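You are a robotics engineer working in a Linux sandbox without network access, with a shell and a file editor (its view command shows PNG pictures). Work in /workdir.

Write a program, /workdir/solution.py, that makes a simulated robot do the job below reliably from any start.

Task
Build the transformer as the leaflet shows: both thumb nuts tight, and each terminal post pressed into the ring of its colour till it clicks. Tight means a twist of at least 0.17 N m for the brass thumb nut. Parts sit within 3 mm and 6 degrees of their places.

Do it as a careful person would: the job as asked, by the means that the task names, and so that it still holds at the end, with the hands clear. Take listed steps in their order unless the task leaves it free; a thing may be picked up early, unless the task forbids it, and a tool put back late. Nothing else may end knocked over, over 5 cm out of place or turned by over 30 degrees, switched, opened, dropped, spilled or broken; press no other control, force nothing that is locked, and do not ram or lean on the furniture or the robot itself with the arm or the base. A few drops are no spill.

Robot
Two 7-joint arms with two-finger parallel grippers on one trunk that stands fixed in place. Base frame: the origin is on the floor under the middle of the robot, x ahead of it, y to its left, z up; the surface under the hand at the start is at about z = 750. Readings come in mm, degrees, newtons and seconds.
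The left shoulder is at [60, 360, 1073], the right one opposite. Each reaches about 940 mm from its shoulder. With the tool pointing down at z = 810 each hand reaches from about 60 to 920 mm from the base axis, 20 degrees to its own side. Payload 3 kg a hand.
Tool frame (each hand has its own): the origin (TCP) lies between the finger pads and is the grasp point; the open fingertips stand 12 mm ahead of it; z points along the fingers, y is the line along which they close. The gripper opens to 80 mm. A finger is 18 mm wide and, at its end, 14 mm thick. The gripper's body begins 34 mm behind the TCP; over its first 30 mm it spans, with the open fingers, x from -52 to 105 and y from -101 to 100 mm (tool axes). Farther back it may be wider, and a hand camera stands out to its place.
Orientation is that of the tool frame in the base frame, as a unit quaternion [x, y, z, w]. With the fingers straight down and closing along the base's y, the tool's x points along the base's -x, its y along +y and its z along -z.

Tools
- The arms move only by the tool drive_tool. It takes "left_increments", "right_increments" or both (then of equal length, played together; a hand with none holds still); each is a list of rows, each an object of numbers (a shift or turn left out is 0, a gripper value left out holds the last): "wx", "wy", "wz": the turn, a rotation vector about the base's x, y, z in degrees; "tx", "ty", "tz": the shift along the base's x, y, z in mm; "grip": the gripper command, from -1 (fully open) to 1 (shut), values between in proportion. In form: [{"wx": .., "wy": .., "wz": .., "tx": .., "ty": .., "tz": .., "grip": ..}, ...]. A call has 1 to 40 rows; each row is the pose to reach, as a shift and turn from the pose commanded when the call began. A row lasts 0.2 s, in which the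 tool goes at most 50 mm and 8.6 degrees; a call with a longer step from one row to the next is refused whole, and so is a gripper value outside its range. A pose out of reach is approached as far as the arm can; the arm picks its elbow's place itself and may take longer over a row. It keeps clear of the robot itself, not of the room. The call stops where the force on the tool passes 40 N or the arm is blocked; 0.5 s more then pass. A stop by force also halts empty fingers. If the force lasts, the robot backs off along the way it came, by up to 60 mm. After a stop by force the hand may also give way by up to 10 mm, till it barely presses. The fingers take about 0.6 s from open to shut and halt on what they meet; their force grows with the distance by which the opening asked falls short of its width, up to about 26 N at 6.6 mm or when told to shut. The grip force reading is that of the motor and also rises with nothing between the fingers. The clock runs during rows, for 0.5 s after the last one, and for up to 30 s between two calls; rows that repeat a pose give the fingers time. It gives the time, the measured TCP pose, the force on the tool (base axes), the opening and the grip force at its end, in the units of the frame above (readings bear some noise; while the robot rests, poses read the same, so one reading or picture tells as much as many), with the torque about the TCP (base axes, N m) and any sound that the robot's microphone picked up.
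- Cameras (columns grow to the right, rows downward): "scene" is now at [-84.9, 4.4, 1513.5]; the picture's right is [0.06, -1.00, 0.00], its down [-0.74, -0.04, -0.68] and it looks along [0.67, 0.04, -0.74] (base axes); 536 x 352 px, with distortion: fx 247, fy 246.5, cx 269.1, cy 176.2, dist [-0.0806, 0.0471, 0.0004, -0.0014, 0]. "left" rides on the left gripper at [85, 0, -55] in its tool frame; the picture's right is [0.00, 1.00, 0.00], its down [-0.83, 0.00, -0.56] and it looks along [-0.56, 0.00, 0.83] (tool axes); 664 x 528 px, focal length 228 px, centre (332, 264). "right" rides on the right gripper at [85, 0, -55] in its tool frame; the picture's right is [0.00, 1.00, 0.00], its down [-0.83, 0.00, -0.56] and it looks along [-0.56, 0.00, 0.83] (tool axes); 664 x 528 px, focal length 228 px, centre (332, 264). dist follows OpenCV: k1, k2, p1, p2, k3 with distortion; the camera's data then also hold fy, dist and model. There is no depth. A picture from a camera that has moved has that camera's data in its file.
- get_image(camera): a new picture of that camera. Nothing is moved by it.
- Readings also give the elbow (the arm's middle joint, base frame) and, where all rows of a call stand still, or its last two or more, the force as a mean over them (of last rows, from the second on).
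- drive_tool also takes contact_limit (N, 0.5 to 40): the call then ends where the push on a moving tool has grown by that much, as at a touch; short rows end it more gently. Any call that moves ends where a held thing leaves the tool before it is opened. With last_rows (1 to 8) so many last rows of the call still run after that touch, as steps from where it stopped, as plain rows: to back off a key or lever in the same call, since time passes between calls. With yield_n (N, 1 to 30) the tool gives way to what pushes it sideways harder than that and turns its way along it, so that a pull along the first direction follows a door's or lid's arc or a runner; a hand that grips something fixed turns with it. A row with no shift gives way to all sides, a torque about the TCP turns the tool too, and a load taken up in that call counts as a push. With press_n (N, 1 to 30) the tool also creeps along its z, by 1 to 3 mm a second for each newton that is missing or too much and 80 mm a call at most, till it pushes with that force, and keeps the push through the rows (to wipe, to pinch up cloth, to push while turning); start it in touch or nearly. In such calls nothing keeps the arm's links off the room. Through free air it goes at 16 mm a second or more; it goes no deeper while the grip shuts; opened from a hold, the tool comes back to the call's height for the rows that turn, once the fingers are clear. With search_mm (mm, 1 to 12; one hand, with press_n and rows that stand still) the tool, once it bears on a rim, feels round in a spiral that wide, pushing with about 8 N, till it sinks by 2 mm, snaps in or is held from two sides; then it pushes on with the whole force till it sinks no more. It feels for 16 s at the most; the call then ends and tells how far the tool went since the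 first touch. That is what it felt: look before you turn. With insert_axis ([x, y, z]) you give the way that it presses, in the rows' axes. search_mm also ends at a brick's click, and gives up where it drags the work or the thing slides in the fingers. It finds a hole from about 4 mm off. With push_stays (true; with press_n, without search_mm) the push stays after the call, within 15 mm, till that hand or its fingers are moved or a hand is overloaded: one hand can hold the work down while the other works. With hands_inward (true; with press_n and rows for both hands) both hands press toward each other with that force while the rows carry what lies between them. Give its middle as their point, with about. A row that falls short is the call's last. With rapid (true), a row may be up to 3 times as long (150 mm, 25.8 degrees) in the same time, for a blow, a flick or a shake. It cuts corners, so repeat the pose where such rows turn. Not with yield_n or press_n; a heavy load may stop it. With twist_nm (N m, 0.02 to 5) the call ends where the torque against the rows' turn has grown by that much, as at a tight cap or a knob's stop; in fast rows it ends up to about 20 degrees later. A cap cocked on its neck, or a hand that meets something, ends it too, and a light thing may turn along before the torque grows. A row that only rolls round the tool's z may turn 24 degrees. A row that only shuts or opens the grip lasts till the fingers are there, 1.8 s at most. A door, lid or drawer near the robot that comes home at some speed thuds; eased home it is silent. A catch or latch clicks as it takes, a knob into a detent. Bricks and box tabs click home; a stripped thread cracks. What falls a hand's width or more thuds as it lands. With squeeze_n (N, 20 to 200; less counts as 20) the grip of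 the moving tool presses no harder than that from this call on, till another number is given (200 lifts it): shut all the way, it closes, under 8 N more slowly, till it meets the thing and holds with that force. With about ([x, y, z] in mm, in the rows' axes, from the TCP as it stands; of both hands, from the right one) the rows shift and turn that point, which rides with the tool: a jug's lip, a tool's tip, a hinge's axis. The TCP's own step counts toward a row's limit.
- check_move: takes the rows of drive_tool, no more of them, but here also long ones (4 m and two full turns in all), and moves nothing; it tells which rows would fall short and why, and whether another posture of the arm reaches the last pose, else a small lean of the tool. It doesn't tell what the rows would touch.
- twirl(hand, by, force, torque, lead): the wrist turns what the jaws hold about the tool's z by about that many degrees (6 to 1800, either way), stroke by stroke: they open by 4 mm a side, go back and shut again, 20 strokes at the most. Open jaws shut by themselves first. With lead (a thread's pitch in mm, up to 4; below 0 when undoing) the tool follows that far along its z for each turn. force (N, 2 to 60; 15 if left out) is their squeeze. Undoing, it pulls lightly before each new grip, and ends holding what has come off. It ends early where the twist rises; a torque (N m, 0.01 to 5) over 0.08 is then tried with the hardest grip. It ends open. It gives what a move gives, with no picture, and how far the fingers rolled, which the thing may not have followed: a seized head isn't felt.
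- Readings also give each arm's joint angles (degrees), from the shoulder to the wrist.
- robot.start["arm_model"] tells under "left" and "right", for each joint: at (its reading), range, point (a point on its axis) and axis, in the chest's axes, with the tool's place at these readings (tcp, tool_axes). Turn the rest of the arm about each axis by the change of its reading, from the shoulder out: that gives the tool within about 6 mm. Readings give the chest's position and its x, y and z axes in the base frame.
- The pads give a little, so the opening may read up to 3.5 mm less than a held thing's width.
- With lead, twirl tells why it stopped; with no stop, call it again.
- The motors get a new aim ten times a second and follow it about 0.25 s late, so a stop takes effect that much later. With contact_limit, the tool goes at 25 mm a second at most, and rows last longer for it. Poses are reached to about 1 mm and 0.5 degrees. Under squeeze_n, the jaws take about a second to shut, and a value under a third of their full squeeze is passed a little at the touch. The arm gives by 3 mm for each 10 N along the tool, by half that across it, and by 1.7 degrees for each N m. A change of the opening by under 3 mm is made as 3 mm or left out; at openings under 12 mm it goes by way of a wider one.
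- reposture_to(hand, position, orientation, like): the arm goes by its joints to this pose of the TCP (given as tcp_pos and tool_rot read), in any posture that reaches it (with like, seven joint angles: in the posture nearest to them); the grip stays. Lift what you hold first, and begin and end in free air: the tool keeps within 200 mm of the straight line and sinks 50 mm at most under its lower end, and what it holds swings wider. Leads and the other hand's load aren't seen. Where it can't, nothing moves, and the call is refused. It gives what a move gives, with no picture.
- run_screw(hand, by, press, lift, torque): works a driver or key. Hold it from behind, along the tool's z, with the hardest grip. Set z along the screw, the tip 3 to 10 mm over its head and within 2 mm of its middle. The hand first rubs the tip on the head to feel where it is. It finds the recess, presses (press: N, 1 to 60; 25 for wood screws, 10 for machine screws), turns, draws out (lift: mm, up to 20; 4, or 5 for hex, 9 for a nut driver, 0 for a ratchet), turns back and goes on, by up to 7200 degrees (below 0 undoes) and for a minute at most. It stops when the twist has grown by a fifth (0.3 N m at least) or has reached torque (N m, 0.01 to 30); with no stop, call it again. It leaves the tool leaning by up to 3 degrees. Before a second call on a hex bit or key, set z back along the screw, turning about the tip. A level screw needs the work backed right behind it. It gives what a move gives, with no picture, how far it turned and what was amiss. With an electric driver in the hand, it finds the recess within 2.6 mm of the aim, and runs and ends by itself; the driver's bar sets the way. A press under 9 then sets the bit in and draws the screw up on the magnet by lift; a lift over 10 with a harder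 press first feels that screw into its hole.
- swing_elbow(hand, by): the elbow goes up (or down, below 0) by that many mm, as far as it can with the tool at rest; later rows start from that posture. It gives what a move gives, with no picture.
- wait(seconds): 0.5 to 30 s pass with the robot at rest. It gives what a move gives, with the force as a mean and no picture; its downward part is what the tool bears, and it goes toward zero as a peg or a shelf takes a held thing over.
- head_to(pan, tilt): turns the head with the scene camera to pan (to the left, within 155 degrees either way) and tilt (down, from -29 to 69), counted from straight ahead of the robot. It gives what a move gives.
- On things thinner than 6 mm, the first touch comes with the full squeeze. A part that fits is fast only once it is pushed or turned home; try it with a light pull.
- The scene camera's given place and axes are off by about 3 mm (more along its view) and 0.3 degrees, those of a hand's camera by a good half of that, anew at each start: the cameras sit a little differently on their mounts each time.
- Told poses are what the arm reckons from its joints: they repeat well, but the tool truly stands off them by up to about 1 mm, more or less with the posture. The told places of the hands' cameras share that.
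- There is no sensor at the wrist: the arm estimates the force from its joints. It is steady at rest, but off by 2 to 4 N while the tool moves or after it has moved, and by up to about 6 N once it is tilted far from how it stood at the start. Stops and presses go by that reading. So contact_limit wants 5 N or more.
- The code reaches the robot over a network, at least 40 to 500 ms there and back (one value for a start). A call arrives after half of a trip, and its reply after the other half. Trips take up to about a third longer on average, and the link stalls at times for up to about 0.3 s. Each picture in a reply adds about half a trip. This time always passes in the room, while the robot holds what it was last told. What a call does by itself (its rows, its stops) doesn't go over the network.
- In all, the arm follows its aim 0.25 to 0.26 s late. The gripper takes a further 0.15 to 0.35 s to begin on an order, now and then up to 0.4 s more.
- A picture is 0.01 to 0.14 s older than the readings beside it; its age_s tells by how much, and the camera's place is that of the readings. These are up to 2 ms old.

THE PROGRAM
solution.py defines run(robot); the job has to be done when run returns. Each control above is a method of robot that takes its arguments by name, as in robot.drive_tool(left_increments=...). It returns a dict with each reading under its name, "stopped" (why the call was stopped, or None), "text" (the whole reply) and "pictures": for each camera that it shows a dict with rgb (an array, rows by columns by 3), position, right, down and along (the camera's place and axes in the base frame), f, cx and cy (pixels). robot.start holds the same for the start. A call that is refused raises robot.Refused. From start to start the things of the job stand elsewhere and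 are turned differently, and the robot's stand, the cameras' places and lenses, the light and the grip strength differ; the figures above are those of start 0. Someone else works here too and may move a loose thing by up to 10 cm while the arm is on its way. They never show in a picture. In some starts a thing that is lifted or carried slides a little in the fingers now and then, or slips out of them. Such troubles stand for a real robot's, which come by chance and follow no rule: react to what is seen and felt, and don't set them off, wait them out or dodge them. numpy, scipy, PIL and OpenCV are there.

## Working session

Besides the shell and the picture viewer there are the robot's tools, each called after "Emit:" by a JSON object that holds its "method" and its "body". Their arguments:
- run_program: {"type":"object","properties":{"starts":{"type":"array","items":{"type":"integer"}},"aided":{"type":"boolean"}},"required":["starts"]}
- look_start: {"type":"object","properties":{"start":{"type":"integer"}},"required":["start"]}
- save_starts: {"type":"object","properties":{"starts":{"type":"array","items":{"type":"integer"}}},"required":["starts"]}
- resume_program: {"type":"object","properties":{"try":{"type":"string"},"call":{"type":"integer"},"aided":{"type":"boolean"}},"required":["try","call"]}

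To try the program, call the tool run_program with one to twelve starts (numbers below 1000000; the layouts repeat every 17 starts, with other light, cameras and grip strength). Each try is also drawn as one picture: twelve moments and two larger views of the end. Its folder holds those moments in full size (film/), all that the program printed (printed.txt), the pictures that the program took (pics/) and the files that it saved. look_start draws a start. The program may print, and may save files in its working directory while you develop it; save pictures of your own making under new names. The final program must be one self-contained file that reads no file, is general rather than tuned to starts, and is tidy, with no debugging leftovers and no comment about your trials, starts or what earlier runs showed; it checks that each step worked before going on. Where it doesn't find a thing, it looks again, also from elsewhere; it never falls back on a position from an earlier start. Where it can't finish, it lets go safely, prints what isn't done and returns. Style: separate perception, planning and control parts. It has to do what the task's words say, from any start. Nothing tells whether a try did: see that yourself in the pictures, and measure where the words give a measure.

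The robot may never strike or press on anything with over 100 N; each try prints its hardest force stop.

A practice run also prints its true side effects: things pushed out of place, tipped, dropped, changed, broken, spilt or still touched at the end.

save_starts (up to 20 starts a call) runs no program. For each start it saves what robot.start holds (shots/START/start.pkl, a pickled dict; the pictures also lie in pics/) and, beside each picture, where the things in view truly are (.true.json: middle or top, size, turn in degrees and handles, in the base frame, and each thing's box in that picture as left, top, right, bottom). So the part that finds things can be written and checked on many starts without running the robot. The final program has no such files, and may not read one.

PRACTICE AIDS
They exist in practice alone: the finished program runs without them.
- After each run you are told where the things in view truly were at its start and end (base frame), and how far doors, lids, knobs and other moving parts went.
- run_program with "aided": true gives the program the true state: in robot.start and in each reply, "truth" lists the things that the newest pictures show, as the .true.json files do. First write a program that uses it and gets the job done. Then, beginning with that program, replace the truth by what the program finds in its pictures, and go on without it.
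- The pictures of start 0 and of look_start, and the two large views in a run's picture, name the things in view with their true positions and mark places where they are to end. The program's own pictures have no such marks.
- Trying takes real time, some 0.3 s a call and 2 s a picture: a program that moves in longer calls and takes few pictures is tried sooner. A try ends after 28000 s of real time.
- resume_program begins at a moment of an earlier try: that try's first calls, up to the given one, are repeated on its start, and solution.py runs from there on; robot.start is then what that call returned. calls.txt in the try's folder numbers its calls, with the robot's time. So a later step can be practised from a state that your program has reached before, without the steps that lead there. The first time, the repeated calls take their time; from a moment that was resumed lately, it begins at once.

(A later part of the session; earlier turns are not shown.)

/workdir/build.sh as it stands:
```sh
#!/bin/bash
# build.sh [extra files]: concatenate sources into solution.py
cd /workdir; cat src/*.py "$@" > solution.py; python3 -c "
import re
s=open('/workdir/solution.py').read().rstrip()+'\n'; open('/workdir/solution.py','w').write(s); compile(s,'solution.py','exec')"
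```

```bash
cd /workdir && ./build.sh && sed -n 1,560p solution.py
```

```text
"""Builds the transformer kit as its leaflet shows."""
import collections
import copy
import functools
import itertools
import re

import cv2
import numpy as np
from numpy.linalg import norm
from scipy import ndimage
from scipy.optimize import least_squares, linear_sum_assignment
from scipy.spatial import KDTree
from scipy.spatial.distance import cdist
from scipy.spatial.transform import Rotation


# ----------------------------------------------------------------------------
# Geometry helpers. A pose is a 4 x 4 matrix; lengths are mm, angles degrees.
# ----------------------------------------------------------------------------

UP = np.array([0.0, 0.0, 1.0])


def pose(position=(0, 0, 0), rotation=None):
    out = np.eye(4)
    out[:3, 3] = position
    if rotation is not None:
        out[:3, :3] = rotation
    return out


def turn(axis, degrees):
    return Rotation.from_euler(axis, degrees, degrees=True).as_matrix()


def from_rotvec(vector):
    return Rotation.from_rotvec(vector, degrees=True).as_matrix()


def to_rotvec(rotation):
    return Rotation.from_matrix(rotation).as_rotvec(degrees=True)


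def flat(x, y, z, yaw):
    """The pose of something that stands level."""
    return pose((x, y, z), turn("z", yaw))


def inverse(frame):
    return np.linalg.inv(frame)


def apply(frame, points):
    return np.asarray(points, float) @ frame[:3, :3].T + frame[:3, 3]


def shifted(frame, shift):
    return pose(frame[:3, 3] + shift, frame[:3, :3])


def raised(frame, height):
    return shifted(frame, (0, 0, height))


def nudged(frame, step):
    """The frame after a shift step[:3] and a turn step[3:] in its own axes."""
    return frame @ pose(step[:3], from_rotvec(step[3:]))


def distance(a, b):
    """How far apart two poses are, in mm and in degrees."""
    return norm(a[:3, 3] - b[:3, 3]), norm(to_rotvec(a[:3, :3] @ b[:3, :3].T))


def heading(vector):
    return float(np.degrees(np.arctan2(vector[1], vector[0])))


def direction(degrees):
    return np.array([np.cos(np.radians(degrees)), np.sin(np.radians(degrees)), 0.0])


def wrap(degrees, period=360.0):
    return (degrees + period / 2) % period - period / 2


def angle_between(a, b):
    return float(np.degrees(np.arccos(np.clip(np.dot(a, b) / norm(a) / norm(b), -1, 1))))


def box_corners(xs, ys, zs):
    return np.array(list(itertools.product(xs, ys, zs)), float)


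def level_grid(xs, ys, z):
    """Points of a level plane: x by column, y by row."""
    x, y = np.meshgrid(xs, ys)
    return np.dstack([x, y, np.full(x.shape, z)])


def hand_down(yaw, lean=0.0, roll=0.0):
    """Tool axes, fingers down, with the camera on the side of the heading yaw. A lean
    above 0 tips the hand over toward its camera; a roll tips it along its jaws."""
    return turn("z", yaw) @ turn("x", roll) @ turn("y", lean) @ turn("x", 180.0)


# ----------------------------------------------------------------------------
# Perception: pictures, and the fitting of outlines to them
# ----------------------------------------------------------------------------

TABLE = 750.0
CAMERA_PITCH = np.arctan2(85.0, 125.0)
CAMERA_MOUNT = pose((85, 0, -55), np.array([
    [0, 1, 0],
    [-np.cos(CAMERA_PITCH), 0, -np.sin(CAMERA_PITCH)],
    [-np.sin(CAMERA_PITCH), 0, np.cos(CAMERA_PITCH)]]).T)

# Log red/green, log blue/green and log brightness, each less that of the bench's wood.
TINTS = {
    "wood": (0, 0, -0.05), "pale": (-0.04, -0.06, 0.3), "brown": (0.14, 0.1, -0.4), "slate": (-0.3, 0.37, -0.25),
    "moss": (-0.5, 0.12, -0.15), "copper": (0.27, -0.2, 0.05), "brass": (0.03, -0.46, 0), "steel": (-0.17, 0.26, -0.05),
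    "white": (-0.19, 0.24, 0.65), "black": (-0.12, 0.2, -0.7), "red": (0.7, 0.13, -0.2), "yellow": (0, -0.85, 0.1),
    "green": (-0.75, -0.2, -0.2), "blue": (-0.45, 0.75, -0.05), "sheen": (0.18, 0.02, 0.25), "shade": (0.02, -0.04, -0.65)}
TINT_WEIGHTS, GLARE, DARK, WOOD_SPREAD = np.array([1, 1, 0.3], np.float32), 215, -0.9, 0.12


class View:
    """A hand camera's picture, with the tool pose that it was taken from."""

    def __init__(self, picture, opening, mount=CAMERA_MOUNT, wood=None):
        axes = np.array([picture[k] for k in ("right", "down", "along")], float).T
        told = pose(picture["position"], Rotation.from_matrix(axes).as_matrix())
        self.tool = told @ inverse(CAMERA_MOUNT)
        self.camera = self.tool @ mount
        self.opening = opening
        self.focal = picture["f"]
        self.centre = np.array([picture["cx"], picture["cy"]]) - 0.5
        self.rgb = np.asarray(picture["rgb"], np.float32)
        self.smooth = cv2.GaussianBlur(self.rgb, (0, 0), 0.7)
        self.free = self._free_of_gripper()
        logs = np.log(self.smooth + 4)
        tint = np.dstack([logs[..., 0] - logs[..., 1], logs[..., 2] - logs[..., 1], logs.mean(axis=2)])
        self.wood = self._tint_of_wood(tint, wood)
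        self.wooden = (norm(tint[..., :2] - self.wood[:2], axis=2) < WOOD_SPREAD).astype(np.float32)
        self.extremes = {"brass": self.smooth[..., 1] > GLARE, "dark": tint[..., 2] - self.wood[2] < DARK}
        known = np.array(list(TINTS.values()), np.float32) * TINT_WEIGHTS
        self.labels = np.argmax(((tint - self.wood) * TINT_WEIGHTS) @ known.T - np.sum(known ** 2, axis=1) / 2, axis=2)

    @property
    def eye(self):
        return self.camera[:3, 3]

    def project(self, points):
        local = (np.asarray(points, float) - self.eye) @ self.camera[:3, :3]
        return self.focal * local[..., :2] / np.maximum(local[..., 2:], 1e-3) + self.centre

    def faces(self, points):
        """Which of these points lie ahead of the camera."""
        return (points - self.eye) @ self.camera[:3, 2] > 15

    def on_level(self, pixels, height):
        """Where the rays through these pixels meet a level plane."""
        plane = (np.asarray(pixels, float) - self.centre) / self.focal
        rays = np.concatenate([plane, np.ones_like(plane[..., :1])], -1) @ self.camera[:3, :3].T
        return self.eye + rays * ((height - self.eye[2]) / np.minimum(rays[..., 2:], -1e-3))

    def sample(self, pixels, image=None):
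        pixels = np.asarray(pixels, np.float32)
        grid = pixels.reshape(-1, pixels.shape[-2], 2)
        image = self.smooth if image is None else image
        values = cv2.remap(image, grid[..., 0], grid[..., 1], cv2.INTER_LINEAR)
        return values.reshape(pixels.shape[:-1] + image.shape[2:])

    def shows(self, pixels):
        """Which of these pixels lie in the picture and are not hidden by the hand."""
        return self.sample(pixels, self.free) > 0.99

    def rectified(self, image, grid):
        """An image of this view as it lies on a level grid."""
        steps = np.c_[grid[0, 1] - grid[0, 0], grid[1, 0] - grid[0, 0], grid[0, 0] - self.eye]
        lens = np.array([[self.focal, 0, self.centre[0]], [0, self.focal, self.centre[1]], [0, 0, 1]])
        return cv2.warpPerspective(image, lens @ self.camera[:3, :3].T @ steps, grid.shape[1::-1],
                                   flags=cv2.INTER_LINEAR | cv2.WARP_INVERSE_MAP)

    def nearness(self):
        """An image of 100 mm over the distance of the bench, 0 where the view runs flat."""
        rows, columns = np.indices(self.free.shape)
        ranges = norm(self.on_level(np.dstack([columns, rows]), TABLE) - self.eye, axis=2)
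        return np.where(ranges < 3.5 * (self.eye[2] - TABLE), 100 / ranges, 0).astype(np.float32)

    def coloured(self, colours):
        """An image that is 1 where the picture has one of these colours, else 0. Brass may glare."""
        image = np.array([name in colours for name in TINTS], np.float32)[self.labels]
        return functools.reduce(np.maximum, (self.extremes[name] for name in colours if name in self.extremes), image)

    def _tint_of_wood(self, tint, expected):
        if expected is None:
            pixels = self.project(level_grid(np.arange(400.0, 800, 5), np.arange(-400.0, 350, 5), TABLE))
            return np.median(self.sample(pixels, tint)[self.shows(pixels)], axis=0)
        some = tint[::4, ::4].reshape(-1, 3)
        alike = some[norm((some - expected) * (1, 1, 0.1), axis=1) < 0.07]
        return np.median(alike, axis=0) if len(alike) > 2000 else expected

    def _free_of_gripper(self):
        free = np.zeros(self.rgb.shape[:2], np.float32)
        free[3:-3, 3:-3] = 1
        half = self.opening / 2
        solids = [box_corners((-20, 20), (-105, 105), (-50, -33))]
        for side in (-1, 1):
            pad = box_corners((-9.5, 9.5), (side * (half - 0.5), side * (half + 15)), (-6.5, 12.5))
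            root = box_corners((-11, 11), (side * (half + 11), side * (half + 28)), (-36, -24))
            solids += [pad, np.vstack([pad[(pad[:, 2] < 0) & (abs(pad[:, 1]) > half + 1)]
                                       - (0, side * 6, 0), pad[abs(pad[:, 1]) > half + 1], root])]
        for corners in solids:
            fill_hull(free, self.project(apply(self.tool, corners)), 0)
        return free


def fill_hull(image, pixels, value):
    hull = cv2.convexHull(np.round(8 * np.clip(pixels, -4000, 4000)).astype(np.int32))
    cv2.fillConvexPoly(image, hull, value, shift=3)


class Edges:
    """Points on the edges of a thing, with the direction of the edge at each."""

    def __init__(self, points, tangents):
        self.points = np.asarray(points, float).reshape(-1, 3)
        self.tangents = np.asarray(tangents, float).reshape(-1, 3)

    def __add__(self, other):
        return Edges(np.vstack([self.points, other.points]), np.vstack([self.tangents, other.tangents]))

    def __getitem__(self, chosen):
        return Edges(self.points[chosen], self.tangents[chosen])

    def __len__(self):
        return len(self.points)

    def moved(self, frame):
        return Edges(apply(frame, self.points), self.tangents @ frame[:3, :3].T)


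NO_EDGES = Edges([], [])


def line(start, end, count=None):
    start, end = np.array(start, float), np.array(end, float)
    count = count or max(2, int(norm(end - start) / 1.5))
    share = (np.arange(count)[:, None] + 0.5) / count
    return Edges(start + share * (end - start), np.tile((end - start) / norm(end - start), (count, 1)))


def circle(x, y, z, radius, count=24):
    angle = (np.arange(count) + 0.5) * 2 * np.pi / count
    cos, sin, zero = np.cos(angle), np.sin(angle), 0 * angle
    return Edges(np.c_[x + radius * cos, y + radius * sin, zero + z], np.c_[-sin, cos, zero])


def rectangle(half_x, half_y, z, corner=1.5, x=0.0, spacing=1.5):
    """A level rectangle, less its corners."""
    a, b = half_x - corner, half_y - corner
    na, nb = max(2, int(2 * a / spacing)), max(2, int(2 * b / spacing))
    return (line((x - a, -half_y, z), (x + a, -half_y, z), na) + line((x + half_x, -b, z), (x + half_x, b, z), nb)
            + line((x + a, half_y, z), (x - a, half_y, z), na) + line((x - half_x, b, z), (x - half_x, -b, z), nb))


def image_normals(view, edges):
    pixels = view.project(edges.points)
    along = view.project(edges.points + 0.2 * edges.tangents) - pixels
    along /= np.maximum(norm(along, axis=1, keepdims=True), 1e-9)
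    return pixels, np.c_[along[:, 1], -along[:, 0]]


def find_edges(view, edges, reach):
    """For each edge point, the nearest sharp change of colour across the edge: its
    pixel, the direction across, and how much it is to be trusted (0 to 1)."""
    pixels, normals = image_normals(view, edges)
    offsets = np.arange(-reach - 1.5, reach + 1.51, 0.5)
    profile = view.sample(pixels[:, None] + offsets[:, None] * normals[:, None])
    change = norm(profile[:, 2:] - profile[:, :-2], axis=2)
    offsets, inner = offsets[2:-2], change[:, 1:-1]
    peaks = (inner >= change[:, :-2]) & (inner >= change[:, 2:])
    best = np.argmax(peaks * np.sqrt(inner) * np.exp(-0.5 * (offsets / reach) ** 2), axis=1)
    rows = np.arange(len(best))
    before, at, after = (change[rows, best + k] for k in range(3))
    fine = 0.25 * (before - after) / np.minimum(before - 2 * at + after, -1e-6)
    found = pixels + (offsets[best] + np.clip(fine, -0.25, 0.25))[:, None] * normals
    level = np.maximum(profile.mean(axis=(1, 2)), 30.0)
    return found, normals, peaks[rows, best] * np.clip((at / level - 0.03) / 0.10, 0, 1)


def fit_edges(predict, count, prior, reaches=(4, 3, 2, 1.5, 1.5)):
    """Adjust `count` numbers, starting at 0, till the predicted edges lie on the pictured
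    ones. predict(numbers) gives a list of (view, edges), always of the same points;
    prior is how far each number is expected to be off. Returns the numbers and the
    share of the points that found their edge."""
    numbers, support = np.zeros(count), 0.0
    stiffness = np.diag(1.0 / np.broadcast_to(prior, count) ** 2)
    for reach in reaches:
        found = [find_edges(view, edges, reach) for view, edges in predict(numbers)]
        targets, normals, trust = (np.concatenate(part) for part in zip(*found))

        def misses(values):
            pixels = np.vstack([view.project(edges.points) for view, edges in predict(values)])
            return np.sum((pixels - targets) * normals, axis=1)

        miss = misses(numbers)
        slope = np.stack([(misses(numbers + 0.01 * unit) - miss) / 0.01 for unit in np.eye(count)], 1)
        step = np.zeros(count)
        for scale in (reach, reach / 2, reach / 3, reach / 3):
            weight = trust / (1 + ((miss + slope @ step) / scale) ** 2) ** 2
            step = -np.linalg.solve(slope.T @ (slope * weight[:, None]) + stiffness,
                                    slope.T @ (weight * miss) + stiffness @ numbers)
        numbers = numbers + step
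        support = float(np.mean((trust > 0.25) & (abs(miss + slope @ step) < 0.8)))
    return numbers, support


class Prism:
    """A convex polygon (anticlockwise) drawn out along z; its rims may be bevelled."""

    def __init__(self, polygon, bottom, top, rims=("top", "bottom"), sides=True, spacing=1.5, bevel=0.0):
        self.polygon, self.bottom, self.top = np.array(polygon, float), bottom, top
        self.sides, self.spacing = sides, spacing
        following = np.roll(self.polygon, -1, axis=0)
        along = (following - self.polygon) / norm(following - self.polygon, axis=1, keepdims=True)
        self.outward = np.c_[along[:, 1], -along[:, 0], 0 * along[:, 0]]
        self.walls = np.sum(self.outward[:, :2] * self.polygon, axis=1)
        self.normals, self.offsets = np.vstack([self.outward, UP, -UP]), np.r_[self.walls, top, -bottom]
        self.corners = np.vstack([np.c_[self.polygon, np.full(len(along), z)] for z in (bottom, top)])
        self.rims = NO_EDGES
        for rim in rims:
            sign, z = (1, top - bevel) if rim == "top" else (-1, bottom + bevel)
            for a, b, outward in zip(self.polygon, following, self.outward):
                side = line((*a, z), (*b, z), max(1, round(norm(b - a) / spacing)))
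                self.rims += side.moved(pose(-bevel * outward))
            if bevel:
                self.normals = np.vstack([self.normals, (self.outward + sign * UP) / np.sqrt(2)])
                self.offsets = np.r_[self.offsets, (self.walls - bevel + sign * z) / np.sqrt(2)]

    def edges(self, eye):
        """The rims, and the two sides as they are seen from the eye."""
        edges = self.rims
        if self.sides:
            facing = self.outward @ eye > self.walls
            for corner in self.polygon[facing != np.roll(facing, 1)]:
                edges += line((*corner, self.bottom + 1), (*corner, self.top - 1),
                              max(2, int((self.top - self.bottom) / self.spacing)))
        return edges

    def surface(self):
        """Points a few mm apart on the sides and on both ends."""
        closed = np.vstack([self.polygon, self.polygon[:1]])
        walked = np.r_[0, np.cumsum(norm(np.diff(closed, axis=0), axis=1))]
        stops = np.linspace(0, walked[-1], max(6, int(walked[-1] / 4)), endpoint=False)
        outline = np.c_[np.interp(stops, walked, closed[:, 0]), np.interp(stops, walked, closed[:, 1])]
        heights = np.linspace(self.bottom, self.top, 2 + int((self.top - self.bottom) / 9))
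        spans = (np.linspace(low, high, 3 + int((high - low) / 7))[1:-1] for low, high in zip(closed.min(axis=0), closed.max(axis=0)))
        inner = np.array(list(itertools.product(*spans)))
        return np.vstack([np.c_[ring, np.full(len(ring), z)]
                          for ring, levels in ((outline, heights), (inner, (self.bottom, self.top))) for z in levels])

    def hides(self, points, eye, margin=-0.25):
        room = self.offsets + margin - points @ self.normals.T
        rate = (eye - points) @ self.normals.T
        share = room / np.where(abs(rate) < 1e-9, 1e-9, rate)
        enters = np.max(np.where(rate < 0, share, 0), axis=1)
        leaves = np.min(np.where(rate >= 0, share, 1), axis=1)
        return np.maximum(enters, 0) < leaves


def round_section(radius, x=0.0, count=32):
    angle = (np.arange(count) + 0.5) * 2 * np.pi / count
    return np.c_[x + radius * np.cos(angle), radius * np.sin(angle)]


def box_section(half_x, half_y, corner=0.0, x=0.0):
    arc = np.linspace(0, np.pi / 2, 5) if corner else np.zeros(1)
    quarters = [np.c_[x + sx * (half_x - corner) + corner * np.cos(arc + k * np.pi / 2),
                      sy * (half_y - corner) + corner * np.sin(arc + k * np.pi / 2)]
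                for k, (sx, sy) in enumerate(((1, 1), (-1, 1), (-1, -1), (1, -1)))]
    return np.vstack(quarters)


class Shape:
    """A thing as prisms, with further edges such as the rims of its holes."""

    def __init__(self, prisms, marks=NO_EDGES):
        self.prisms, self.marks = prisms, marks
        self.corners = np.vstack([prism.corners for prism in prisms])
        self.middle = (prisms[0].corners.min(axis=0) + prisms[0].corners.max(axis=0)) / 2
        self.radius = norm(self.corners - self.middle, axis=1).max()
        self.surface = np.vstack([prism.surface for prism in prisms])

    def hides(self, frame, points, eye, margin=-0.25):
        back = inverse(frame)
        points, eye = apply(back, points), apply(back, eye)
        return np.any([prism.hides(points, eye, margin) for prism in self.prisms], axis=0)

    def draw(self, image, frame, view, origin=0):
        """Set the shape's silhouette to 1, in an image that begins at the pixel `origin`."""
        for prism in self.prisms:
            points = apply(frame, prism.corners)
            if not view.faces(points).all():
                points = apply(frame, prism.surface)
            if view.faces(points).any():
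                fill_hull(image, view.project(points[view.faces(points)]) - origin, 1)

    def visible(self, frame, view, others=()):
        """The edges, in the thing's own axes, that the view shows; others are
        (shape, frame) of things that may stand in the way."""
        eye = apply(inverse(frame), view.eye)
        edges = sum((prism.edges(eye) for prism in self.prisms), self.marks)
        points = apply(frame, edges.points)
        shown = ~self.hides(frame, points, view.eye) & view.shows(view.project(points))
        for shape, where in others:
            shown &= ~shape.hides(where, points, view.eye, 0.3)
        return edges[shown]


# ----------------------------------------------------------------------------
# The kit. A part's origin lies in the middle of the face that it sits on, its
# x runs along its length and its z points up when it is in its place.
# ----------------------------------------------------------------------------

LIMB_X, LIMB_HALF, LIMB_SHOULDER, LIMB_TOP = 35.0, 10.8, 92.2, 95.0
ROD_X, ROD_TOP, THREAD_END = 76.0, 141.0, 123.0
BOARD_THICKNESS, BLOCK_HEIGHT = 8.0, 12.0
POST_HEIGHT, PIN_LENGTH, POST_RADIUS = 20.0, 10.0, 7.3
SOCKET_X = (-44.0, -22.0, 0.0, 22.0, 44.0)
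POST_COLOURS = ("black", "red", "yellow", "green", "blue")
AS_BUILT, ON_SIDE, ON_END, OVERTURNED = np.eye(3), turn("x", 90), turn("y", 90), turn("x", 180)


class Rest:
    """A way in which a shape lies on a level; it looks the same after a turn by `period`."""

    def __init__(self, shape, rotation, period):
        shift = -rotation @ shape.middle
        shift[2] = -(shape.corners @ rotation.T)[:, 2].min()
        self.pose, self.period = pose(shift, rotation), period
        self.upright, self.level = rotation is AS_BUILT, abs(rotation[2, 2]) > 0.5
        self.top = apply(self.pose, shape.prisms[0].corners)[:, 2].max()


class Kind:
    """A kind of thing: its shape, its colours, and the ways in which and levels on which it may lie,
    the usual ones first. The accent, (colours, corners), is a patch that tells its two ends apart."""

    def __init__(self, name, shape, colours, rests, accent=None, levels=(TABLE,)):
        self.name, self.shape, self.colours, self.accent, self.levels = name, shape, colours, accent, levels
        self.rests = [Rest(shape, *rest) for rest in rests]
        self.height, self.large = shape.corners[:, 2].max(), shape.radius > 30


def holes(xs, z, radius, count=16):
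    return sum((circle(x, 0, z, radius, count) for x in xs), NO_EDGES)


def ring_kind(name, height, colours):
    shape = Shape([Prism(box_section(25, 25, 9), 0, height, spacing=2)],
                  rectangle(11.35, 11.35, height, corner=1) + rectangle(11.35, 11.35, 0, corner=1))
    return Kind(name, shape, colours, [(AS_BUILT, 90), (ON_SIDE, 180)])


def post_kind(colour):
    shape = Shape([Prism(round_section(POST_RADIUS, count=24), 0, POST_HEIGHT, spacing=1.2, bevel=0.25),
                   Prism(round_section(2.8, count=12), -PIN_LENGTH, 0, rims=("bottom",), spacing=1.0, bevel=0.25)])
    colours = {"black": ("black", "steel", "dark"), "yellow": ("yellow", "brass")}.get(colour, (colour,))
    return Kind(colour + " post", shape, colours, [(ON_END, 360), (OVERTURNED, 1)], (("brass", "yellow"), shape.prisms[1].corners))


CORE = Kind("core", Shape(
    [Prism(box_section(94.4, 44.5, 4.5), 0, 6.4, sides=False, spacing=3),
     Prism(box_section(68, 20), 6, 28, rims=(), sides=False)]
    + [Prism(box_section(LIMB_HALF, LIMB_HALF, 0, x), 30, LIMB_SHOULDER, rims=("top",), spacing=2) for x in (-LIMB_X, LIMB_X)]
    + [Prism(round_section(2.8, x, 24), 30, ROD_TOP - 2, rims=(), spacing=3) for x in (-ROD_X, ROD_X)],
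    rectangle(9.2, 9.2, LIMB_TOP, x=-LIMB_X, spacing=1) + rectangle(9.2, 9.2, LIMB_TOP, x=LIMB_X, spacing=1)
    + holes((-ROD_X, ROD_X), ROD_TOP, 1.8, 24) + holes((-ROD_X, ROD_X), THREAD_END, 2.9, 24)),
    ("slate", "steel", "black"), [(AS_BUILT, 180)])
SPACER = ring_kind("spacer", 10, ("moss",))
COPPER_COIL = ring_kind("copper coil", 24, ("copper", "sheen"))
TAPED_COIL = ring_kind("taped coil", 20, ("yellow", "brass"))
YOKE = Kind("yoke", Shape([Prism(box_section(86, 11), 0, 16, rims=("top",), spacing=3, bevel=0.1)], holes((-ROD_X, ROD_X), 16, 3.3)),
            ("steel", "slate", "black", "white"), [(AS_BUILT, 180)])
SLEEVE = Kind("sleeve", Shape([Prism(round_section(9.85), 0, 14, bevel=0.2)]),
              ("white", "steel"), [(AS_BUILT, 1), (ON_SIDE, 180)])
BOARD = Kind("board", Shape([Prism(box_section(89, 24, 4), 0, BOARD_THICKNESS, rims=("top",), sides=False, spacing=3, bevel=0.3)],
                            holes((-ROD_X, ROD_X) + SOCKET_X, BOARD_THICKNESS, 3.2) + holes(SOCKET_X, BOARD_THICKNESS, 10.4, 24)),
             ("brown",) + POST_COLOURS, [(AS_BUILT, 360)],
             (("white", "steel"), box_corners((-30, 52), (-20, -13), [BOARD_THICKNESS])), (TABLE + BLOCK_HEIGHT, TABLE))
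NUT = Kind("nut", Shape([Prism(round_section(12.3), 4.3, 14, bevel=0.3),
                         Prism(round_section(7.7), 0, 4.3, rims=("bottom",), sides=False, bevel=0.3)],
                        circle(0, 0, 14, 3.3) + circle(0, 0, 0, 3.3)),
           ("brass", "yellow"), [(AS_BUILT, 1), (OVERTURNED, 1), (ON_SIDE, 360)])
POSTS = {colour: post_kind(colour) for colour in POST_COLOURS}
RACK = Kind("rack", Shape([Prism(box_section(100, 18, 3), 0, 14, rims=("top",), sides=False, spacing=3)],
                          holes((-80, -40, 0, 40, 80), 14, 3.5)), ("pale",), [(AS_BUILT, 180)])
BLOCK = Kind("block", Shape([Prism(box_section(60, 12), 0, BLOCK_HEIGHT)]), ("pale",), [(AS_BUILT, 180)])
KIT = [CORE, BOARD, YOKE, RACK] + [TAPED_COIL, COPPER_COIL] * 2 + [SPACER] * 4 + [SLEEVE, NUT] * 2 + list(POSTS.values())


class Thing:
    """One thing on the bench. Its frame is None while its place is not known; once it is built in,
    its seat is its pose in the core's axes. A board that lies face down has the frame of an upright one."""

    def __init__(self, kind, frame=None, rest=None, quality=0.0):
        self.kind, self.frame, self.rest, self.quality = kind, frame, rest, quality
        self.seat = self.lost_at = None
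        self.face_down, self.false_spots = False, []

    @property
    def middle(self):
        return apply(self.frame, self.kind.shape.middle)

    @property
    def base(self):
        """The level pose under its middle, at the height of its lowest point."""
        return flat(*self.middle[:2], apply(self.frame, self.kind.shape.corners)[:, 2].min(),
                    heading(self.frame[:3, :3] @ self.rest.pose[0, :3]))

    @property
    def tilted(self):
        return angle_between(self.frame[:3, :3] @ self.rest.pose[2, :3], UP) > 0.5

    @property
    def perched(self):
        """Whether it has come to lie or to lean on some other thing."""
        return self.tilted or all(abs(self.base[2, 3] - level) > 1 for level in self.kind.levels)

    def at(self, base):
        return Thing(self.kind, base @ self.rest.pose, self.rest)

    def lose(self, point):
        """If it was not seen from close by since it was last lost, this place was a false lead."""
        if self.lost_at is None:
            self.lost_at = point
        else:
            self.false_spots.append(point)
        self.frame = self.seat = None


def pad_edges(opening):
    """The outline of both dark finger pads, in tool axes."""
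    edges = NO_EDGES
    for side in (-1, 1):
        def at(x, depth, z):
            return x, side * (opening / 2 + depth), z
        edges += (line(at(8.6, 9.29, -4.5), at(8.6, 9.29, 8.5), 14) + line(at(7, 7.92, -5.3), at(-7, 7.92, -5.3), 10)
                  + line(at(-8.75, 2.5, -4.99), at(-8.75, 7, -4.99), 6) + line(at(8.6, 2.5, 10.06), at(8.6, 8, 10.06), 6))
    return edges


def calibrate_camera(view):
    """Where the camera truly sits on the hand, from where it sees the finger pads."""
    pads = pad_edges(view.opening).moved(view.tool)
```

```bash
cd /workdir && sed -n 561,1090p solution.py
```

```text
    brightness = np.log(view.smooth.mean(axis=2) + 8)
    pixels, normals = image_normals(view, pads)
    shifts = np.array(list(itertools.product(np.arange(-25.0, 26.0), repeat=2)))[:, None]
    seen = []
    for outline, across in zip(np.split(pixels, 2), np.split(normals, 2)):
        outward = 1.5 * across * np.sign(np.sum((outline - outline.mean(0)) * across, axis=1))[:, None]
        contrast = (view.sample(outline + shifts + outward, brightness)
                    - view.sample(outline + shifts - outward, brightness))
        seen.append(outline + shifts[np.clip(contrast, -0.5, 0.5).mean(axis=1).argmax()])

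    def remounted(error):
        other = copy.copy(view)
        other.camera = view.tool @ nudged(CAMERA_MOUNT, error)
        return other

    rough = least_squares(lambda shift: (remounted(np.r_[shift, 0, 0, 0]).project(pads.points) - np.vstack(seen)).ravel(),
                          np.zeros(3)).x
    rough = np.r_[rough, 0, 0, 0]
    fine, support = fit_edges(lambda error: [(remounted(rough + error), pads)], 6, (10, 10, 10, 0.02, 0.02, 0.3))
    return nudged(CAMERA_MOUNT, rough + fine), support


def likely_poses(edges, frame, view, count=4):
    """The level poses within a few mm and degrees of a frame at which these edges meet the most change of colour."""
    shifts = np.arange(-6, 6.1, 0.75)
    offsets = np.array(list(itertools.product(shifts, shifts, [0], np.arange(-2.4, 2.5, 0.6))))
    turned = {yaw: apply(frame @ flat(0, 0, 0, yaw), edges.points) for yaw in set(offsets[:, 3])}
    pixels = view.project(np.array([turned[yaw] for yaw in offsets[:, 3]]) + (offsets[:, :3] @ frame[:3, :3].T)[:, None])
    across = image_normals(view, edges.moved(frame))[1]
    one, other = view.sample(pixels + across), view.sample(pixels - across)
    scores = np.minimum(norm(one - other, axis=2) / np.maximum(one.mean(axis=2), 30), 0.4).mean(axis=1)
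    for _ in range(count):
        best = offsets[scores.argmax()]
        scores[norm(offsets - best, axis=1) < 2] = 0
        yield frame @ flat(*best)


def fit_level(edges, frame, view):
    """The level pose near a frame at which these edges fit the view best, and how well (0 to 1)."""
    def fitted(start):
        step, support = fit_edges(lambda step: [(view, edges.moved(nudged(start, step)))], 6,
                                  (2, 2, 1, 0.01, 0.01, 0.5), (2, 1.5, 1.5, 1.5))
        return nudged(start, step), support

    if len(edges) < 40:
        return frame, 0.0
    fits = map(fitted, [frame, *likely_poses(edges[::2], frame, view)])
    return max(fits, key=lambda fit: fit[1] - np.dot(distance(fit[0], frame), (0.005, 0.02)))


def refine(shape, frame, views, prior, others=(), pivot=None, reaches=(3, 2, 1.5)):
    """The pose near `frame` at which the shape fits one or two views best, and how well (0 to 1).
    prior: the expected errors along and about the axes of `pivot` (else of the frame).
    Two views may disagree a little, across the line between them."""
    across = np.cross(views[-1].eye - views[0].eye, UP)
    across /= max(norm(across), 1.0)
    support = apart = 0.0
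    for stage in (reaches, reaches[-1:] * 2):
        seen = [(view, shape.visible(frame, view, others), way) for view, way in zip(views, (across, -across))]
        seen = [(view, edges, way) for view, edges, way in seen if len(edges) >= 8]
        if not seen:
            return frame, 0.0
        about = frame if pivot is None else pivot
        rest = inverse(about) @ frame

        def predict(step):
            moved = nudged(about, step[:6]) @ rest
            return [(view, edges.moved(shifted(moved, (apart + step[6]) * way))) for view, edges, way in seen]

        step, support = fit_edges(predict, 7, (*prior, 0.5), stage)
        frame, apart = nudged(about, step[:6]) @ rest, apart + step[6]
    return frame, support


def area_grid(area, step, height):
    """An area is (x from, x to, y from, y to)."""
    return level_grid(np.arange(*area[:2], step), np.arange(*area[2:], step), height)


def area_round(point, reach):
    return point[0] - reach, point[0] + reach, point[1] - reach, point[1] + reach


def cover(view, things):
    """An image that is 1 where the view shows neither the hand nor any of these things."""
    hidden = np.zeros(view.free.shape, np.uint8)
    for thing in things:
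        thing.kind.shape.draw(hidden, thing.frame, view)
    return view.free * (cv2.dilate(hidden, np.ones((5, 5), np.uint8)) == 0)


def likeness(kind, frame, view, usable):
    """How much more of the kind's colours lies in its silhouette than round it (1 at
    best), and the share of the silhouette that could be looked at."""
    pixels = view.project(apply(frame, kind.shape.corners))
    band = int(np.clip(4 * view.focal / norm(frame[:3, 3] - view.eye), 3, 10))
    low = np.floor(np.clip(pixels.min(axis=0), -300, 900)).astype(int) - band - 2
    size = np.ceil(np.clip(pixels.max(axis=0), -300, 900)).astype(int) + band + 2 - low
    inside = np.zeros(size[::-1], np.uint8)
    kind.shape.draw(inside, frame, view, low)
    around = cv2.dilate(inside, np.ones((2 * band + 1,) * 2, np.uint8)) - cv2.dilate(inside, np.ones((3, 3), np.uint8))

    def crop(image):
        return cv2.warpAffine(image, np.c_[np.eye(2), -low], tuple(map(int, size)), flags=cv2.INTER_NEAREST)

    usable = crop(usable)
    colour = crop(view.coloured(kind.colours + (kind.accent[0] if kind.accent else ()))) * usable
    fill, spill = ((colour * part).sum() / max((usable * part).sum(), 1) for part in (inside, around))
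    return float(fill - spill), float((usable * inside).sum() / max(inside.sum(), 1))


def shows_collar(plain, collared, view):
    """Whether a nut that lies flat has its collar up, given its fits with either face up."""
    rings = np.array([apply(plain.base, circle(0, 0, 14, radius).points) for radius in np.arange(5.5, 10.6, 0.5)])
    brightness = view.sample(view.project(rings)).mean(axis=2)
    contrast = np.sort(np.ptp(brightness, axis=0))[-12:].mean() / brightness.mean()
    return collared.quality - plain.quality + contrast / 2 > 0.07


def ring_shares(frame, view):
    """For each socket of a board, how much the ring round it shows of each post's colour."""
    def share(x, colour):
        ring = circle(x, 0, BOARD_THICKNESS, 6) + circle(x, 0, BOARD_THICKNESS, 8)
        return view.sample(view.project(apply(frame, ring.points)), view.coloured(POSTS[colour].colours)).mean()

    return np.array([[share(x, colour) for colour in POST_COLOURS] for x in SOCKET_X])


TILT_DOUBT = 0.06


class Sight:
    """Some views, less what known things hide in them. With a map of the bench, the search
    heeds less what lies among the things that are no part of the kit."""

    def __init__(self, views, known=(), bench=None):
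        self.views, self.known, self.bench = views, list(known), bench
        self.usable = [cover(view, self.known) for view in views]
        self.weights = [usable * view.nearness ** 6 for view, usable in zip(views, self.usable)]

    def from_above(self, area, step, colours, heights):
        """How much each spot of an area has these colours at all of these heights."""
        shares = []
        for height in heights:
            grid = area_grid(area, step, height)
            total = sum(view.rectified(np.dstack([weight * view.coloured(colours), weight]), grid)
                        for view, weight in zip(self.views, self.weights))
            shares.append(np.where(total[..., 1] > 0, total[..., 0] / np.maximum(total[..., 1], 1e-20), 0.3))
        return np.min(shares, axis=0).astype(np.float32)

    def showing(self, thing):
        """The two nearest views that show most of a thing's place, with what is usable of them."""
        nearest = sorted(zip(self.views, self.usable), key=lambda pair: norm(pair[0].eye - thing.middle))
        return list(itertools.islice((pair for pair in nearest if likeness(thing.kind, thing.frame, *pair)[1] > 0.45), 2))

    def check(self, thing):
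        """The thing as fitted to the nearest views, with a quality from 0 to 1. A level one stays level."""
        kind, chosen = thing.kind, self.showing(thing)
        if not chosen:
            return Thing(kind, thing.frame, thing.rest)
        others = [(other.kind.shape, other.frame) for other in self.known if norm(other.middle - thing.middle) < 250]
        prior = (4, 4, 6, 10, 10, 6) if thing.tilted else (4, 4, 0.6, 0.01, 0.01, 6)
        frame, support = refine(kind.shape, thing.frame, [view for view, _ in chosen], prior, others, thing.base, (5, 3, 2, 1.5))
        colour = np.mean([likeness(kind, frame, *pair)[0] for pair in chosen])
        seen = Thing(kind, frame, thing.rest)
        lowest = seen.base[2, 3]
        if thing.tilted:
            seen.frame = raised(frame, max(TABLE - lowest, 0))
        else:
            seen = seen.at(raised(seen.base, thing.base[2, 3] - lowest))
        seen.quality = float(np.sqrt(max(colour, 0) * support)) - TILT_DOUBT * thing.tilted * (1 + max(TABLE - lowest, 0) / 4)
        return seen

    def lean(self, thing):
        """The best fit of a thing near a level sighting of it, with one side up on something."""
        kind, eye = thing.kind, min((view.eye for view in self.views), key=lambda eye: norm(eye - thing.middle))
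        length, width, _ = np.ptp(apply(thing.rest.pose, kind.shape.corners), axis=0)
        fits = []
        for (axis, span), lift in itertools.product((("x", width), ("y", length)), (-16, -7, 7, 16)):
            start = thing.at(thing.base @ pose(rotation=turn(axis, np.clip(np.degrees(lift / span), -25, 25))))
            ray = eye - start.middle
            start.frame = shifted(start.frame, ray / ray[2] * (thing.base[2, 3] - start.base[2, 3]))
            fits.append(self.check(start))
        seen = self.check(max(fits, key=lambda fit: fit.quality))
        return seen if seen.middle[2] > TABLE + thing.rest.top / 2 + 2 else thing

    def search(self, kind, rest, level, area, step, count):
        """The places in an area that are most like the kind, lying on this level."""
        grid = area_grid(area, step, level)
        heights = level + rest.top * np.array((0.1, 0.95) if rest.level else (0.5,) if kind.accent else (0.15, 0.85))
        body = self.from_above(area, step, kind.colours, heights)
        accent = kind.accent and self.from_above(area, step, kind.accent[0], heights[-1:])
        yaws = np.arange(0, rest.period, min(12.0, 150 * step / kind.shape.radius))
        scores = []
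        for yaw in yaws:
            frame = flat(0, 0, 0, yaw) @ rest.pose
            kernels = template(kind, frame, step)
            scores.append(cv2.filter2D(body, -1, kernels[0], borderType=cv2.BORDER_REPLICATE))
            if kind.accent:
                scores[-1] += 0.25 * cv2.filter2D(accent, -1, kernels[1])
        best, chosen = np.max(scores, axis=0), np.argmax(scores, axis=0)
        if self.bench:
            best *= 1 - 0.6 * self.bench.among_others(grid).reshape(best.shape)
        sightings, swings = [], range(0, 360, 30 if kind is NUT and not rest.level else 360)
        while len(sightings) < count and best.max() > 0.3:
            peak = np.unravel_index(best.argmax(), best.shape)
            fits = (self.check(Thing(kind, flat(*grid[peak], yaws[chosen[peak]] + swing) @ rest.pose, rest)) for swing in swings)
            sightings.append(max(fits, key=lambda fit: fit.quality))
            best[norm(grid - grid[peak], axis=2) < 0.7 * kind.shape.radius + 3] = 0
        return sightings


def template(kind, frame, step):
    """Filters that answer to the kind's footprint, and to its accent, seen from above."""
    half, fine = int((kind.shape.radius + 8) / step), 3

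    def footprint(corners, grown=0.0):
        image = np.zeros(((2 * half + 1) * fine,) * 2, np.uint8)
        fill_hull(image, (apply(frame, corners)[:, :2] / step + half + 0.5) * fine - 0.5, 1)
        image = cv2.distanceTransform(1 - image, cv2.DIST_L2, 3) <= grown * fine / step
        return cv2.resize(image.astype(np.float32), (2 * half + 1,) * 2, interpolation=cv2.INTER_AREA)

    body = footprint(kind.shape.prisms[0].corners)
    accent = footprint(kind.accent[1]) if kind.accent else 0 * body
    around = (footprint(kind.shape.prisms[0].corners, 6) - body) * (1 - accent)
    return body / body.sum() - around / around.sum(), accent / max(accent.sum(), 1)


def overlap(one, other):
    """Whether two sightings claim the same spot."""
    def holds(outer, inner):
        local = apply(inverse(outer.frame), inner.middle)
        return np.all(abs(local - outer.kind.shape.middle)[:2] < np.ptp(outer.kind.shape.corners, axis=0)[:2] / 2 + 2)
    return norm((one.middle - other.middle)[:2]) < 12 or any(
        a.rest.level and holds(a, b) for a, b in ((one, other), (other, one)))


SURVEY_AREA = (300.0, 1040.0, -700.0, 560.0)
BENCH_AREA, MAP_STEP, FOREIGN_GAP = (280.0, 1160.0, -900.0, 640.0), 4.0, 72.0
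CLUTTER_HEIGHT, LEAFLET_HEIGHT, LEAFLET_LEAN = 36.0, 270.0, 0.62


class BenchMap:
    """Where the bench is bare, and what stands on it besides the kit. A spot is bare if, at each of
    some low heights, a view shows wood through it. Whatever reaches far back from bare wood is
    taken for a leaflet, which leans away from the robot."""

    def __init__(self, views, things):
        self.grid = area_grid(BENCH_AREA, MAP_STEP, TABLE)
        woods = [cv2.blur(view.wooden, (3, 3)) * view.free * (view.nearness > 0.17) for view in views]
        layers = [np.max([view.rectified(wood, self.grid + height * UP) for view, wood in zip(views, woods)], axis=0) > 0.9
                  for height in (0, 8, 16, 24)]
        ground = self._bare(layers[0], things)
        leaflets = self._leaflets(ground)
        self.bare = ground & (self._bare(np.all(layers, axis=0), things) | ndimage.binary_dilation(leaflets > 0, iterations=12))
        self.room = ndimage.distance_transform_edt(self.bare) * MAP_STEP
        behind_wood = np.maximum.accumulate(self.bare, axis=1)
        self.points = self._points(np.where(leaflets > 0, leaflets, CLUTTER_HEIGHT * (behind_wood & ~self.bare)))

    def foreign(self):
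        """Where other things stand close together over a stretch wider than any part."""
        crowded = ndimage.distance_transform_edt(self.room < FOREIGN_GAP / 2) * MAP_STEP > FOREIGN_GAP / 2
        return ndimage.binary_opening(crowded, np.ones((int(FOREIGN_GAP / MAP_STEP),) * 2))

    def _cells(self, points):
        return (np.asarray(points)[..., :2] - self.grid[0, 0, :2]) / MAP_STEP

    def _at(self, image, points):
        return ndimage.map_coordinates(image, self._cells(points).reshape(-1, 2).T[::-1], order=0)

    def room_at(self, points):
        return self._at(self.room, points)

    def among_others(self, points):
        """Which of these points lie on or between the things that are no part of the kit."""
        return self._at(self.foreign, points)

    def _bare(self, wood, things):
        """The largest stretch of wood, with that under the things, less specks."""
        wood = ndimage.binary_opening(wood, np.ones((3, 3)))
        for thing in things:
            under = np.zeros(wood.shape, np.uint8)
            fill_hull(under, self._cells(apply(thing.frame, thing.kind.shape.corners)), 1)
            wood |= ndimage.binary_dilation(under, iterations=4)
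        pieces, _ = ndimage.label(wood)
        return ~ndimage.binary_opening(pieces != np.argmax(np.bincount(pieces[wood])), np.ones((4, 4)))

    @staticmethod
    def _leaflets(bare):
        """The height of the leaflets over each spot."""
        columns = np.arange(bare.shape[1])
        front = np.maximum.accumulate(np.where(bare, columns, -1), axis=1)
        back = np.minimum.accumulate(np.where(bare, columns, columns[-1])[:, ::-1], axis=1)[:, ::-1]
        leaning = ((back - front) * MAP_STEP > 120) & (np.cumsum(bare, axis=1) * MAP_STEP > 300)
        return np.minimum((columns - front) * MAP_STEP / LEAFLET_LEAN, LEAFLET_HEIGHT) * ndimage.binary_opening(leaning, np.ones((8, 8)))

    def _points(self, height):
        """Points on the top and the sides of all that stands so high."""
        lowest = ndimage.minimum_filter(height, 5)
        points = [self.grid[row, column] + (0, 0, z)
                  for row, column in 2 * np.argwhere(height[::2, ::2])
                  for z in np.arange(height[row, column], lowest[row, column] - 1, -14)]
        return np.reshape(points, (-1, 3))


class World:
    """What is known of the bench and of the things on it."""

    def __init__(self):
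        self.things = [Thing(kind) for kind in KIT]
        self.core, self.board = self.of_kind(CORE)[0], self.of_kind(BOARD)[0]
        self.fixtures, self.mishaps = [], []
        self.bench = self.first_map = None

    def of_kind(self, kind):
        return [thing for thing in self.things if thing.kind is kind]

    def missing(self):
        return [thing for thing in self.things if thing.frame is None]

    def known(self, but=None):
        return [thing for thing in self.things if thing.frame is not None and thing is not but]

    def built(self, but=None):
        return [thing for thing in self.known(but) if thing is self.core or thing.seat is not None]

    def loose(self):
        return [thing for thing in self.things if thing.frame is not None and thing.seat is None and thing is not self.core]

    def obstacles(self, ignored=()):
        points = surfaces([thing for thing in self.known() + self.fixtures if thing not in ignored])
        points = np.vstack([points, self.bench.points]) if self.bench else points
        return points[points[:, 2] > TABLE + 1]

    def wariness(self, side, tool):
        """A cost for poses like those at which this arm has run into trouble."""
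        return sum(25 * np.exp(-norm(np.divide(distance(tool, other), (60, 25))) ** 2)
                   for arm, other in self.mishaps if arm == side)

    def support(self, seat):
        return (self.board if seat.on_board else self.core).frame

    def move_core(self, frame):
        """Stand the core at a frame, its x to the robot's right, and take along what sits on it."""
        self.core.frame = flat(*frame[:2, 3], TABLE, wrap(heading(frame[:, 0]) + 90, 180) - 90)
        for thing in self.built(but=self.core):
            thing.frame = self.core.frame @ thing.seat

    def slide(self, thing, base):
        """Note where a thing was slid to; one that is built in has taken the core along."""
        thing.frame = base @ thing.rest.pose
        if thing.seat is not None:
            self.move_core(thing.frame @ inverse(thing.seat))

    def build_in(self, thing, seat, yaw):
        thing.frame = self.support(seat) @ flat(seat.x, 0, seat.height, yaw)
        thing.seat, seat.part = inverse(self.core.frame) @ thing.frame, thing

    def trust(self, seen):
        """The quality of a sighting, less where other things stand or one like it has proved false."""
        spots = [spot for thing in self.of_kind(seen.kind) for spot in thing.false_spots]
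        doubt = 0.1 * sum(norm((spot - seen.middle)[:2]) < 20 for spot in spots)
        return seen.quality - doubt - (self.first_map.among_others(surfaces([seen])).mean() if self.first_map else 0)

    def find(self, missing, known, views, area, step, least):
        """Give the missing things the best places that the views offer, large things first. Till
        the bench is mapped nothing has been handled, and so each is taken to lie in its usual way."""
        for low, high, coarseness in ((140, np.inf, 2), (60, 140, 1.6), (25, 60, 1.3), (0, 25, 1)):
            wanted = [thing for thing in missing if low <= thing.kind.shape.radius < high]
            if not wanted:
                continue
            sight, sightings = Sight(views, known, self.first_map), []
            for kind in dict.fromkeys(thing.kind for thing in wanted):
                count = 4 + sum(thing.kind is kind for thing in wanted)
                ways = list(itertools.product(kind.rests, kind.levels))[:None if self.first_map else 1]
                found = [seen for way in ways for seen in sight.search(kind, *way, area, step * coarseness, count)]
                best = sorted(found, key=self.trust)[-2:]
                if self.first_map and kind.large and best and self.trust(best[-1]) < 0.8:
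                    found += [sight.lean(seen) for seen in best]
                sightings += found
            for seen in sorted(sightings, key=self.trust, reverse=True):
                thing = next((thing for thing in wanted if thing.kind is seen.kind and thing.frame is None), None)
                rivals = [other for other in known if other.kind is seen.kind or not seen.tilted]
                if thing and self.trust(seen) > least and not any(overlap(seen, other) for other in rivals):
                    thing.frame, thing.rest, thing.quality = seen.frame, seen.rest, seen.quality
                    known = known + [thing]

    def take_stock(self, views):
        """Find the kit as it was laid out, and tell it from what else stands on the bench."""
        self.first_map = None
        self.find(self.missing(), self.known(), views, SURVEY_AREA, 2.0, 0.45)
        self.first_map = BenchMap(views, [thing for thing in self.known() if thing.quality > 0.6 or thing.kind.shape.radius > 60])
        for thing in self.loose():
            if self.trust(thing) < 0.7:
                thing.frame = None
        self.survey(views)

    def survey(self, views):
        """Find all that is missing, and map the rest of the bench."""
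        self.find(self.missing(), self.known(), views, SURVEY_AREA, 2.0, 0.45)
        if self.board in self.loose() and self.board.base[2, 3] > TABLE + 1 and not self.fixtures:
            self.fixtures.append(Thing(BLOCK, raised(self.board.base, -BLOCK_HEIGHT), BLOCK.rests[0]))
        if self.core.frame is not None:
            self.move_core(self.core.frame)
        self.bench = BenchMap(views, self.known())

    def review(self, views, point):
        """Check the loose things round a point, and look there for those that are missing."""
        racks = [thing for thing in self.loose() if thing.kind is RACK]
        for thing in self.loose():
            if thing not in racks and norm((thing.middle - point)[:2]) < 100 + thing.kind.shape.radius:
                sight = Sight(views, self.known(thing))
                if sight.showing(thing):
                    seen = sight.check(thing)
                    if seen.quality > 0.45:
                        thing.frame = seen.frame
                    else:
                        thing.lose(thing.middle)
        self.find(self.missing(), self.known(), views, area_round(point, 250), 2.0, 0.55)
        for fixture in self.fixtures + racks:
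            self.follow(fixture, views[-1], 120)

    def find_perched(self, thing, views):
        """Look round the place where a thing was lost, for it to lie on other things."""
        kind, point = thing.kind, thing.lost_at
        sight = Sight(views, [other for other in self.known() if other.kind.colours[0] in kind.colours])
        tops = {2 * round(apply(other.frame, prism.corners)[:, 2].max() / 2) for other in self.known() + self.fixtures
                for prism in other.kind.shape.prisms[:2] if norm((other.middle - point)[:2]) < 220}
        sightings = [seen for level in tops | {TABLE + 3} for rest in kind.rests
                     for seen in sight.search(kind, rest, level, area_round(point, 170), 2.0 + kind.shape.radius / 50, 1)]
        if kind.large:
            sightings += [sight.lean(seen) for seen in sorted(sightings, key=self.trust)[-3:]]
        seen = max(sightings, key=self.trust, default=None)
        if seen and self.trust(seen) > (0.5 if kind.large else 0.35):
            thing.frame, thing.rest, thing.quality = seen.frame, seen.rest, seen.quality

    def follow(self, thing, view, reach):
        """Find a loose thing again within reach of its last place. Returns whether it is there."""
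        seen, known = Thing(thing.kind), self.known(thing)
        self.find([seen], known, [view], area_round(thing.middle, reach), 1.5, 0.55)
        sight = Sight([view], [] if thing.perched else known)
        seen = max(sight.check(thing), seen, key=lambda seen: seen.quality + 0.05 * (seen.rest is thing.rest))
        if self.trust(seen) <= (0.55 if not thing.perched else 0.45 if thing.kind.large else 0.3):
            return False
        if thing.kind is NUT and seen.rest.level:
            faces = [sight.check(Thing(NUT, seen.base @ rest.pose, rest)) for rest in NUT.rests[:2]]
            seen = faces[int(shows_collar(*faces, view))]
        turned = heading((inverse(thing.base) @ seen.base)[:, 0])
        alike = inverse(seen.rest.pose) @ flat(0, 0, 0, wrap(turned, seen.rest.period) - turned) @ seen.rest.pose
        thing.frame, thing.rest, thing.quality, thing.lost_at = seen.frame @ alike, seen.rest, seen.quality, None
        if thing.kind is BOARD:
            self._read_face(view)
        return True

    def _read_face(self, view):
        """The board's outline is alike at both ends and on both faces; its rings tell them apart."""
        shares = ring_shares(self.board.frame, view)
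        self.board.face_down = np.sum(shares.max(axis=0) > 0.5) < 3
        if np.trace(shares[::-1]) > np.trace(shares) + 1:
            self.board.frame = self.board.frame @ flat(0, 0, 0, 180)

    def follow_core(self, view, hiding=()):
        """Fit the core anew with what sits on its rods, or by the board alone once that is on.
        Returns whether it is still about where it was."""
        edges, steady = NO_EDGES, [thing for thing in self.built() if thing.kind in (CORE, YOKE, SLEEVE)]
        for thing in steady if self.board.seat is None else [self.board]:
            others = [(other.kind.shape, other.frame) for other in self.built(but=thing)] + list(hiding)
            edges += thing.kind.shape.visible(thing.frame, view, others).moved(inverse(self.core.frame) @ thing.frame)
        frame, self.core.quality = fit_level(edges, self.core.frame, view)
        if self.core.quality > 0.45:
            self.move_core(frame)
        return self.core.quality > 0.45

    def find_core(self, view):
        """Find the core again, with all that sits on it. Returns whether the view shows it."""
        thing, last = self.core if self.board.seat is None else self.board, self.core.frame
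        sightings = Sight([view]).search(thing.kind, thing.rest, thing.frame[2, 3], area_round(thing.middle, 250), 3.0, 4)
        fits = []
        for frame in [last] + [seen.frame for seen in sightings]:
            self.move_core(frame)
            if self.follow_core(view) and self.follow_core(view):
                fits.append((self.core.quality, self.core.frame))
        self.move_core(max(fits, key=lambda fit: fit[0], default=(0, last))[1])
        return bool(fits)

    def height_seen(self, seat, view):
        """How far above its seat the view shows a part that was put on; None if it is not there."""
        self.follow_core(view)
        others = [(other.kind.shape, other.frame) for other in self.built(but=seat.part)]
        fits = [refine(seat.kind.shape, raised(seat.part.frame, height), [view], (0.3, 0.3, 2, 0.2, 0.2, 1), others)
                for height in np.arange(0, seat.entry - seat.height + 2, 3)]
        frame, seat.part.quality = max(fits, key=lambda fit: fit[1] + 0.1 * (fit is fits[0]))
        return frame[2, 3] - seat.part.frame[2, 3] if seat.part.quality > 0.55 else None

    def ring_colours(self, view):
        """The colour of each ring on the board, from its left end on."""
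        shares = ring_shares(self.board.frame, view)
        rings, colours = linear_sum_assignment(shares, maximize=True)
        return [POST_COLOURS[index] for index in colours] if np.sort(shares[rings, colours])[1] > 0.5 else None


def fit_held(kind, hold, view, sink, swing):
    """The best fit near `hold` of a thing in the jaws, which may have sunk (mm) and
    swung (degrees) by about so much, and the quality (0 to 1) of that sighting."""
    pivot = flat(*view.tool[:3, 3], heading(view.tool[:, 1]) - 90)
    frame, support = refine(kind.shape, view.tool @ hold, [view], (0.3, 0.3, sink, 0.2, swing, 0.3), pivot=pivot)
    return inverse(view.tool) @ frame, float(np.sqrt(max(likeness(kind, frame, view, view.free)[0], 0.3) * support))


def swung_hold(kind, hold, view, sink, swings):
    fits = (fit_held(kind, pose(rotation=turn("y", swing)) @ hold, view, sink, 4) for swing in swings)
    return max(fits, key=lambda fit: fit[1])


def hold_seen(kind, hold, view):
    """How a thing lies in the jaws, where it may have slid from `hold`, and the quality of that sighting."""
    best = fit_held(kind, hold, view, 2, 0.02)
    for sunk in (3, 6, 9):
        lower = fit_held(kind, shifted(hold, -sunk * view.tool[2, :3]), view, 2, 0.02)
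        best = lower if lower[1] > best[1] + 0.04 else best
    swung = swung_hold(kind, best[0], view, 2, (0, -6, 6, -12, 12))
    return swung if swung[1] > best[1] + 0.08 else best
# ----------------------------------------------------------------------------
# Planning: what the arm reaches and what the hand clears
# ----------------------------------------------------------------------------

UPPER_ARM, FOREARM, FOREARM_KINK, WRIST_OFFSET, HAND_LENGTH = 326.6, 392.8, 12.1, 88.0, 207.2
WRIST_BULGE, WRIST_RADIUS = 75.0, 82.0
FULL_OPENING, PAD_MIDDLE, FINGERTIP, PALM = 80.0, 3.5, 12.0, 34.0
```

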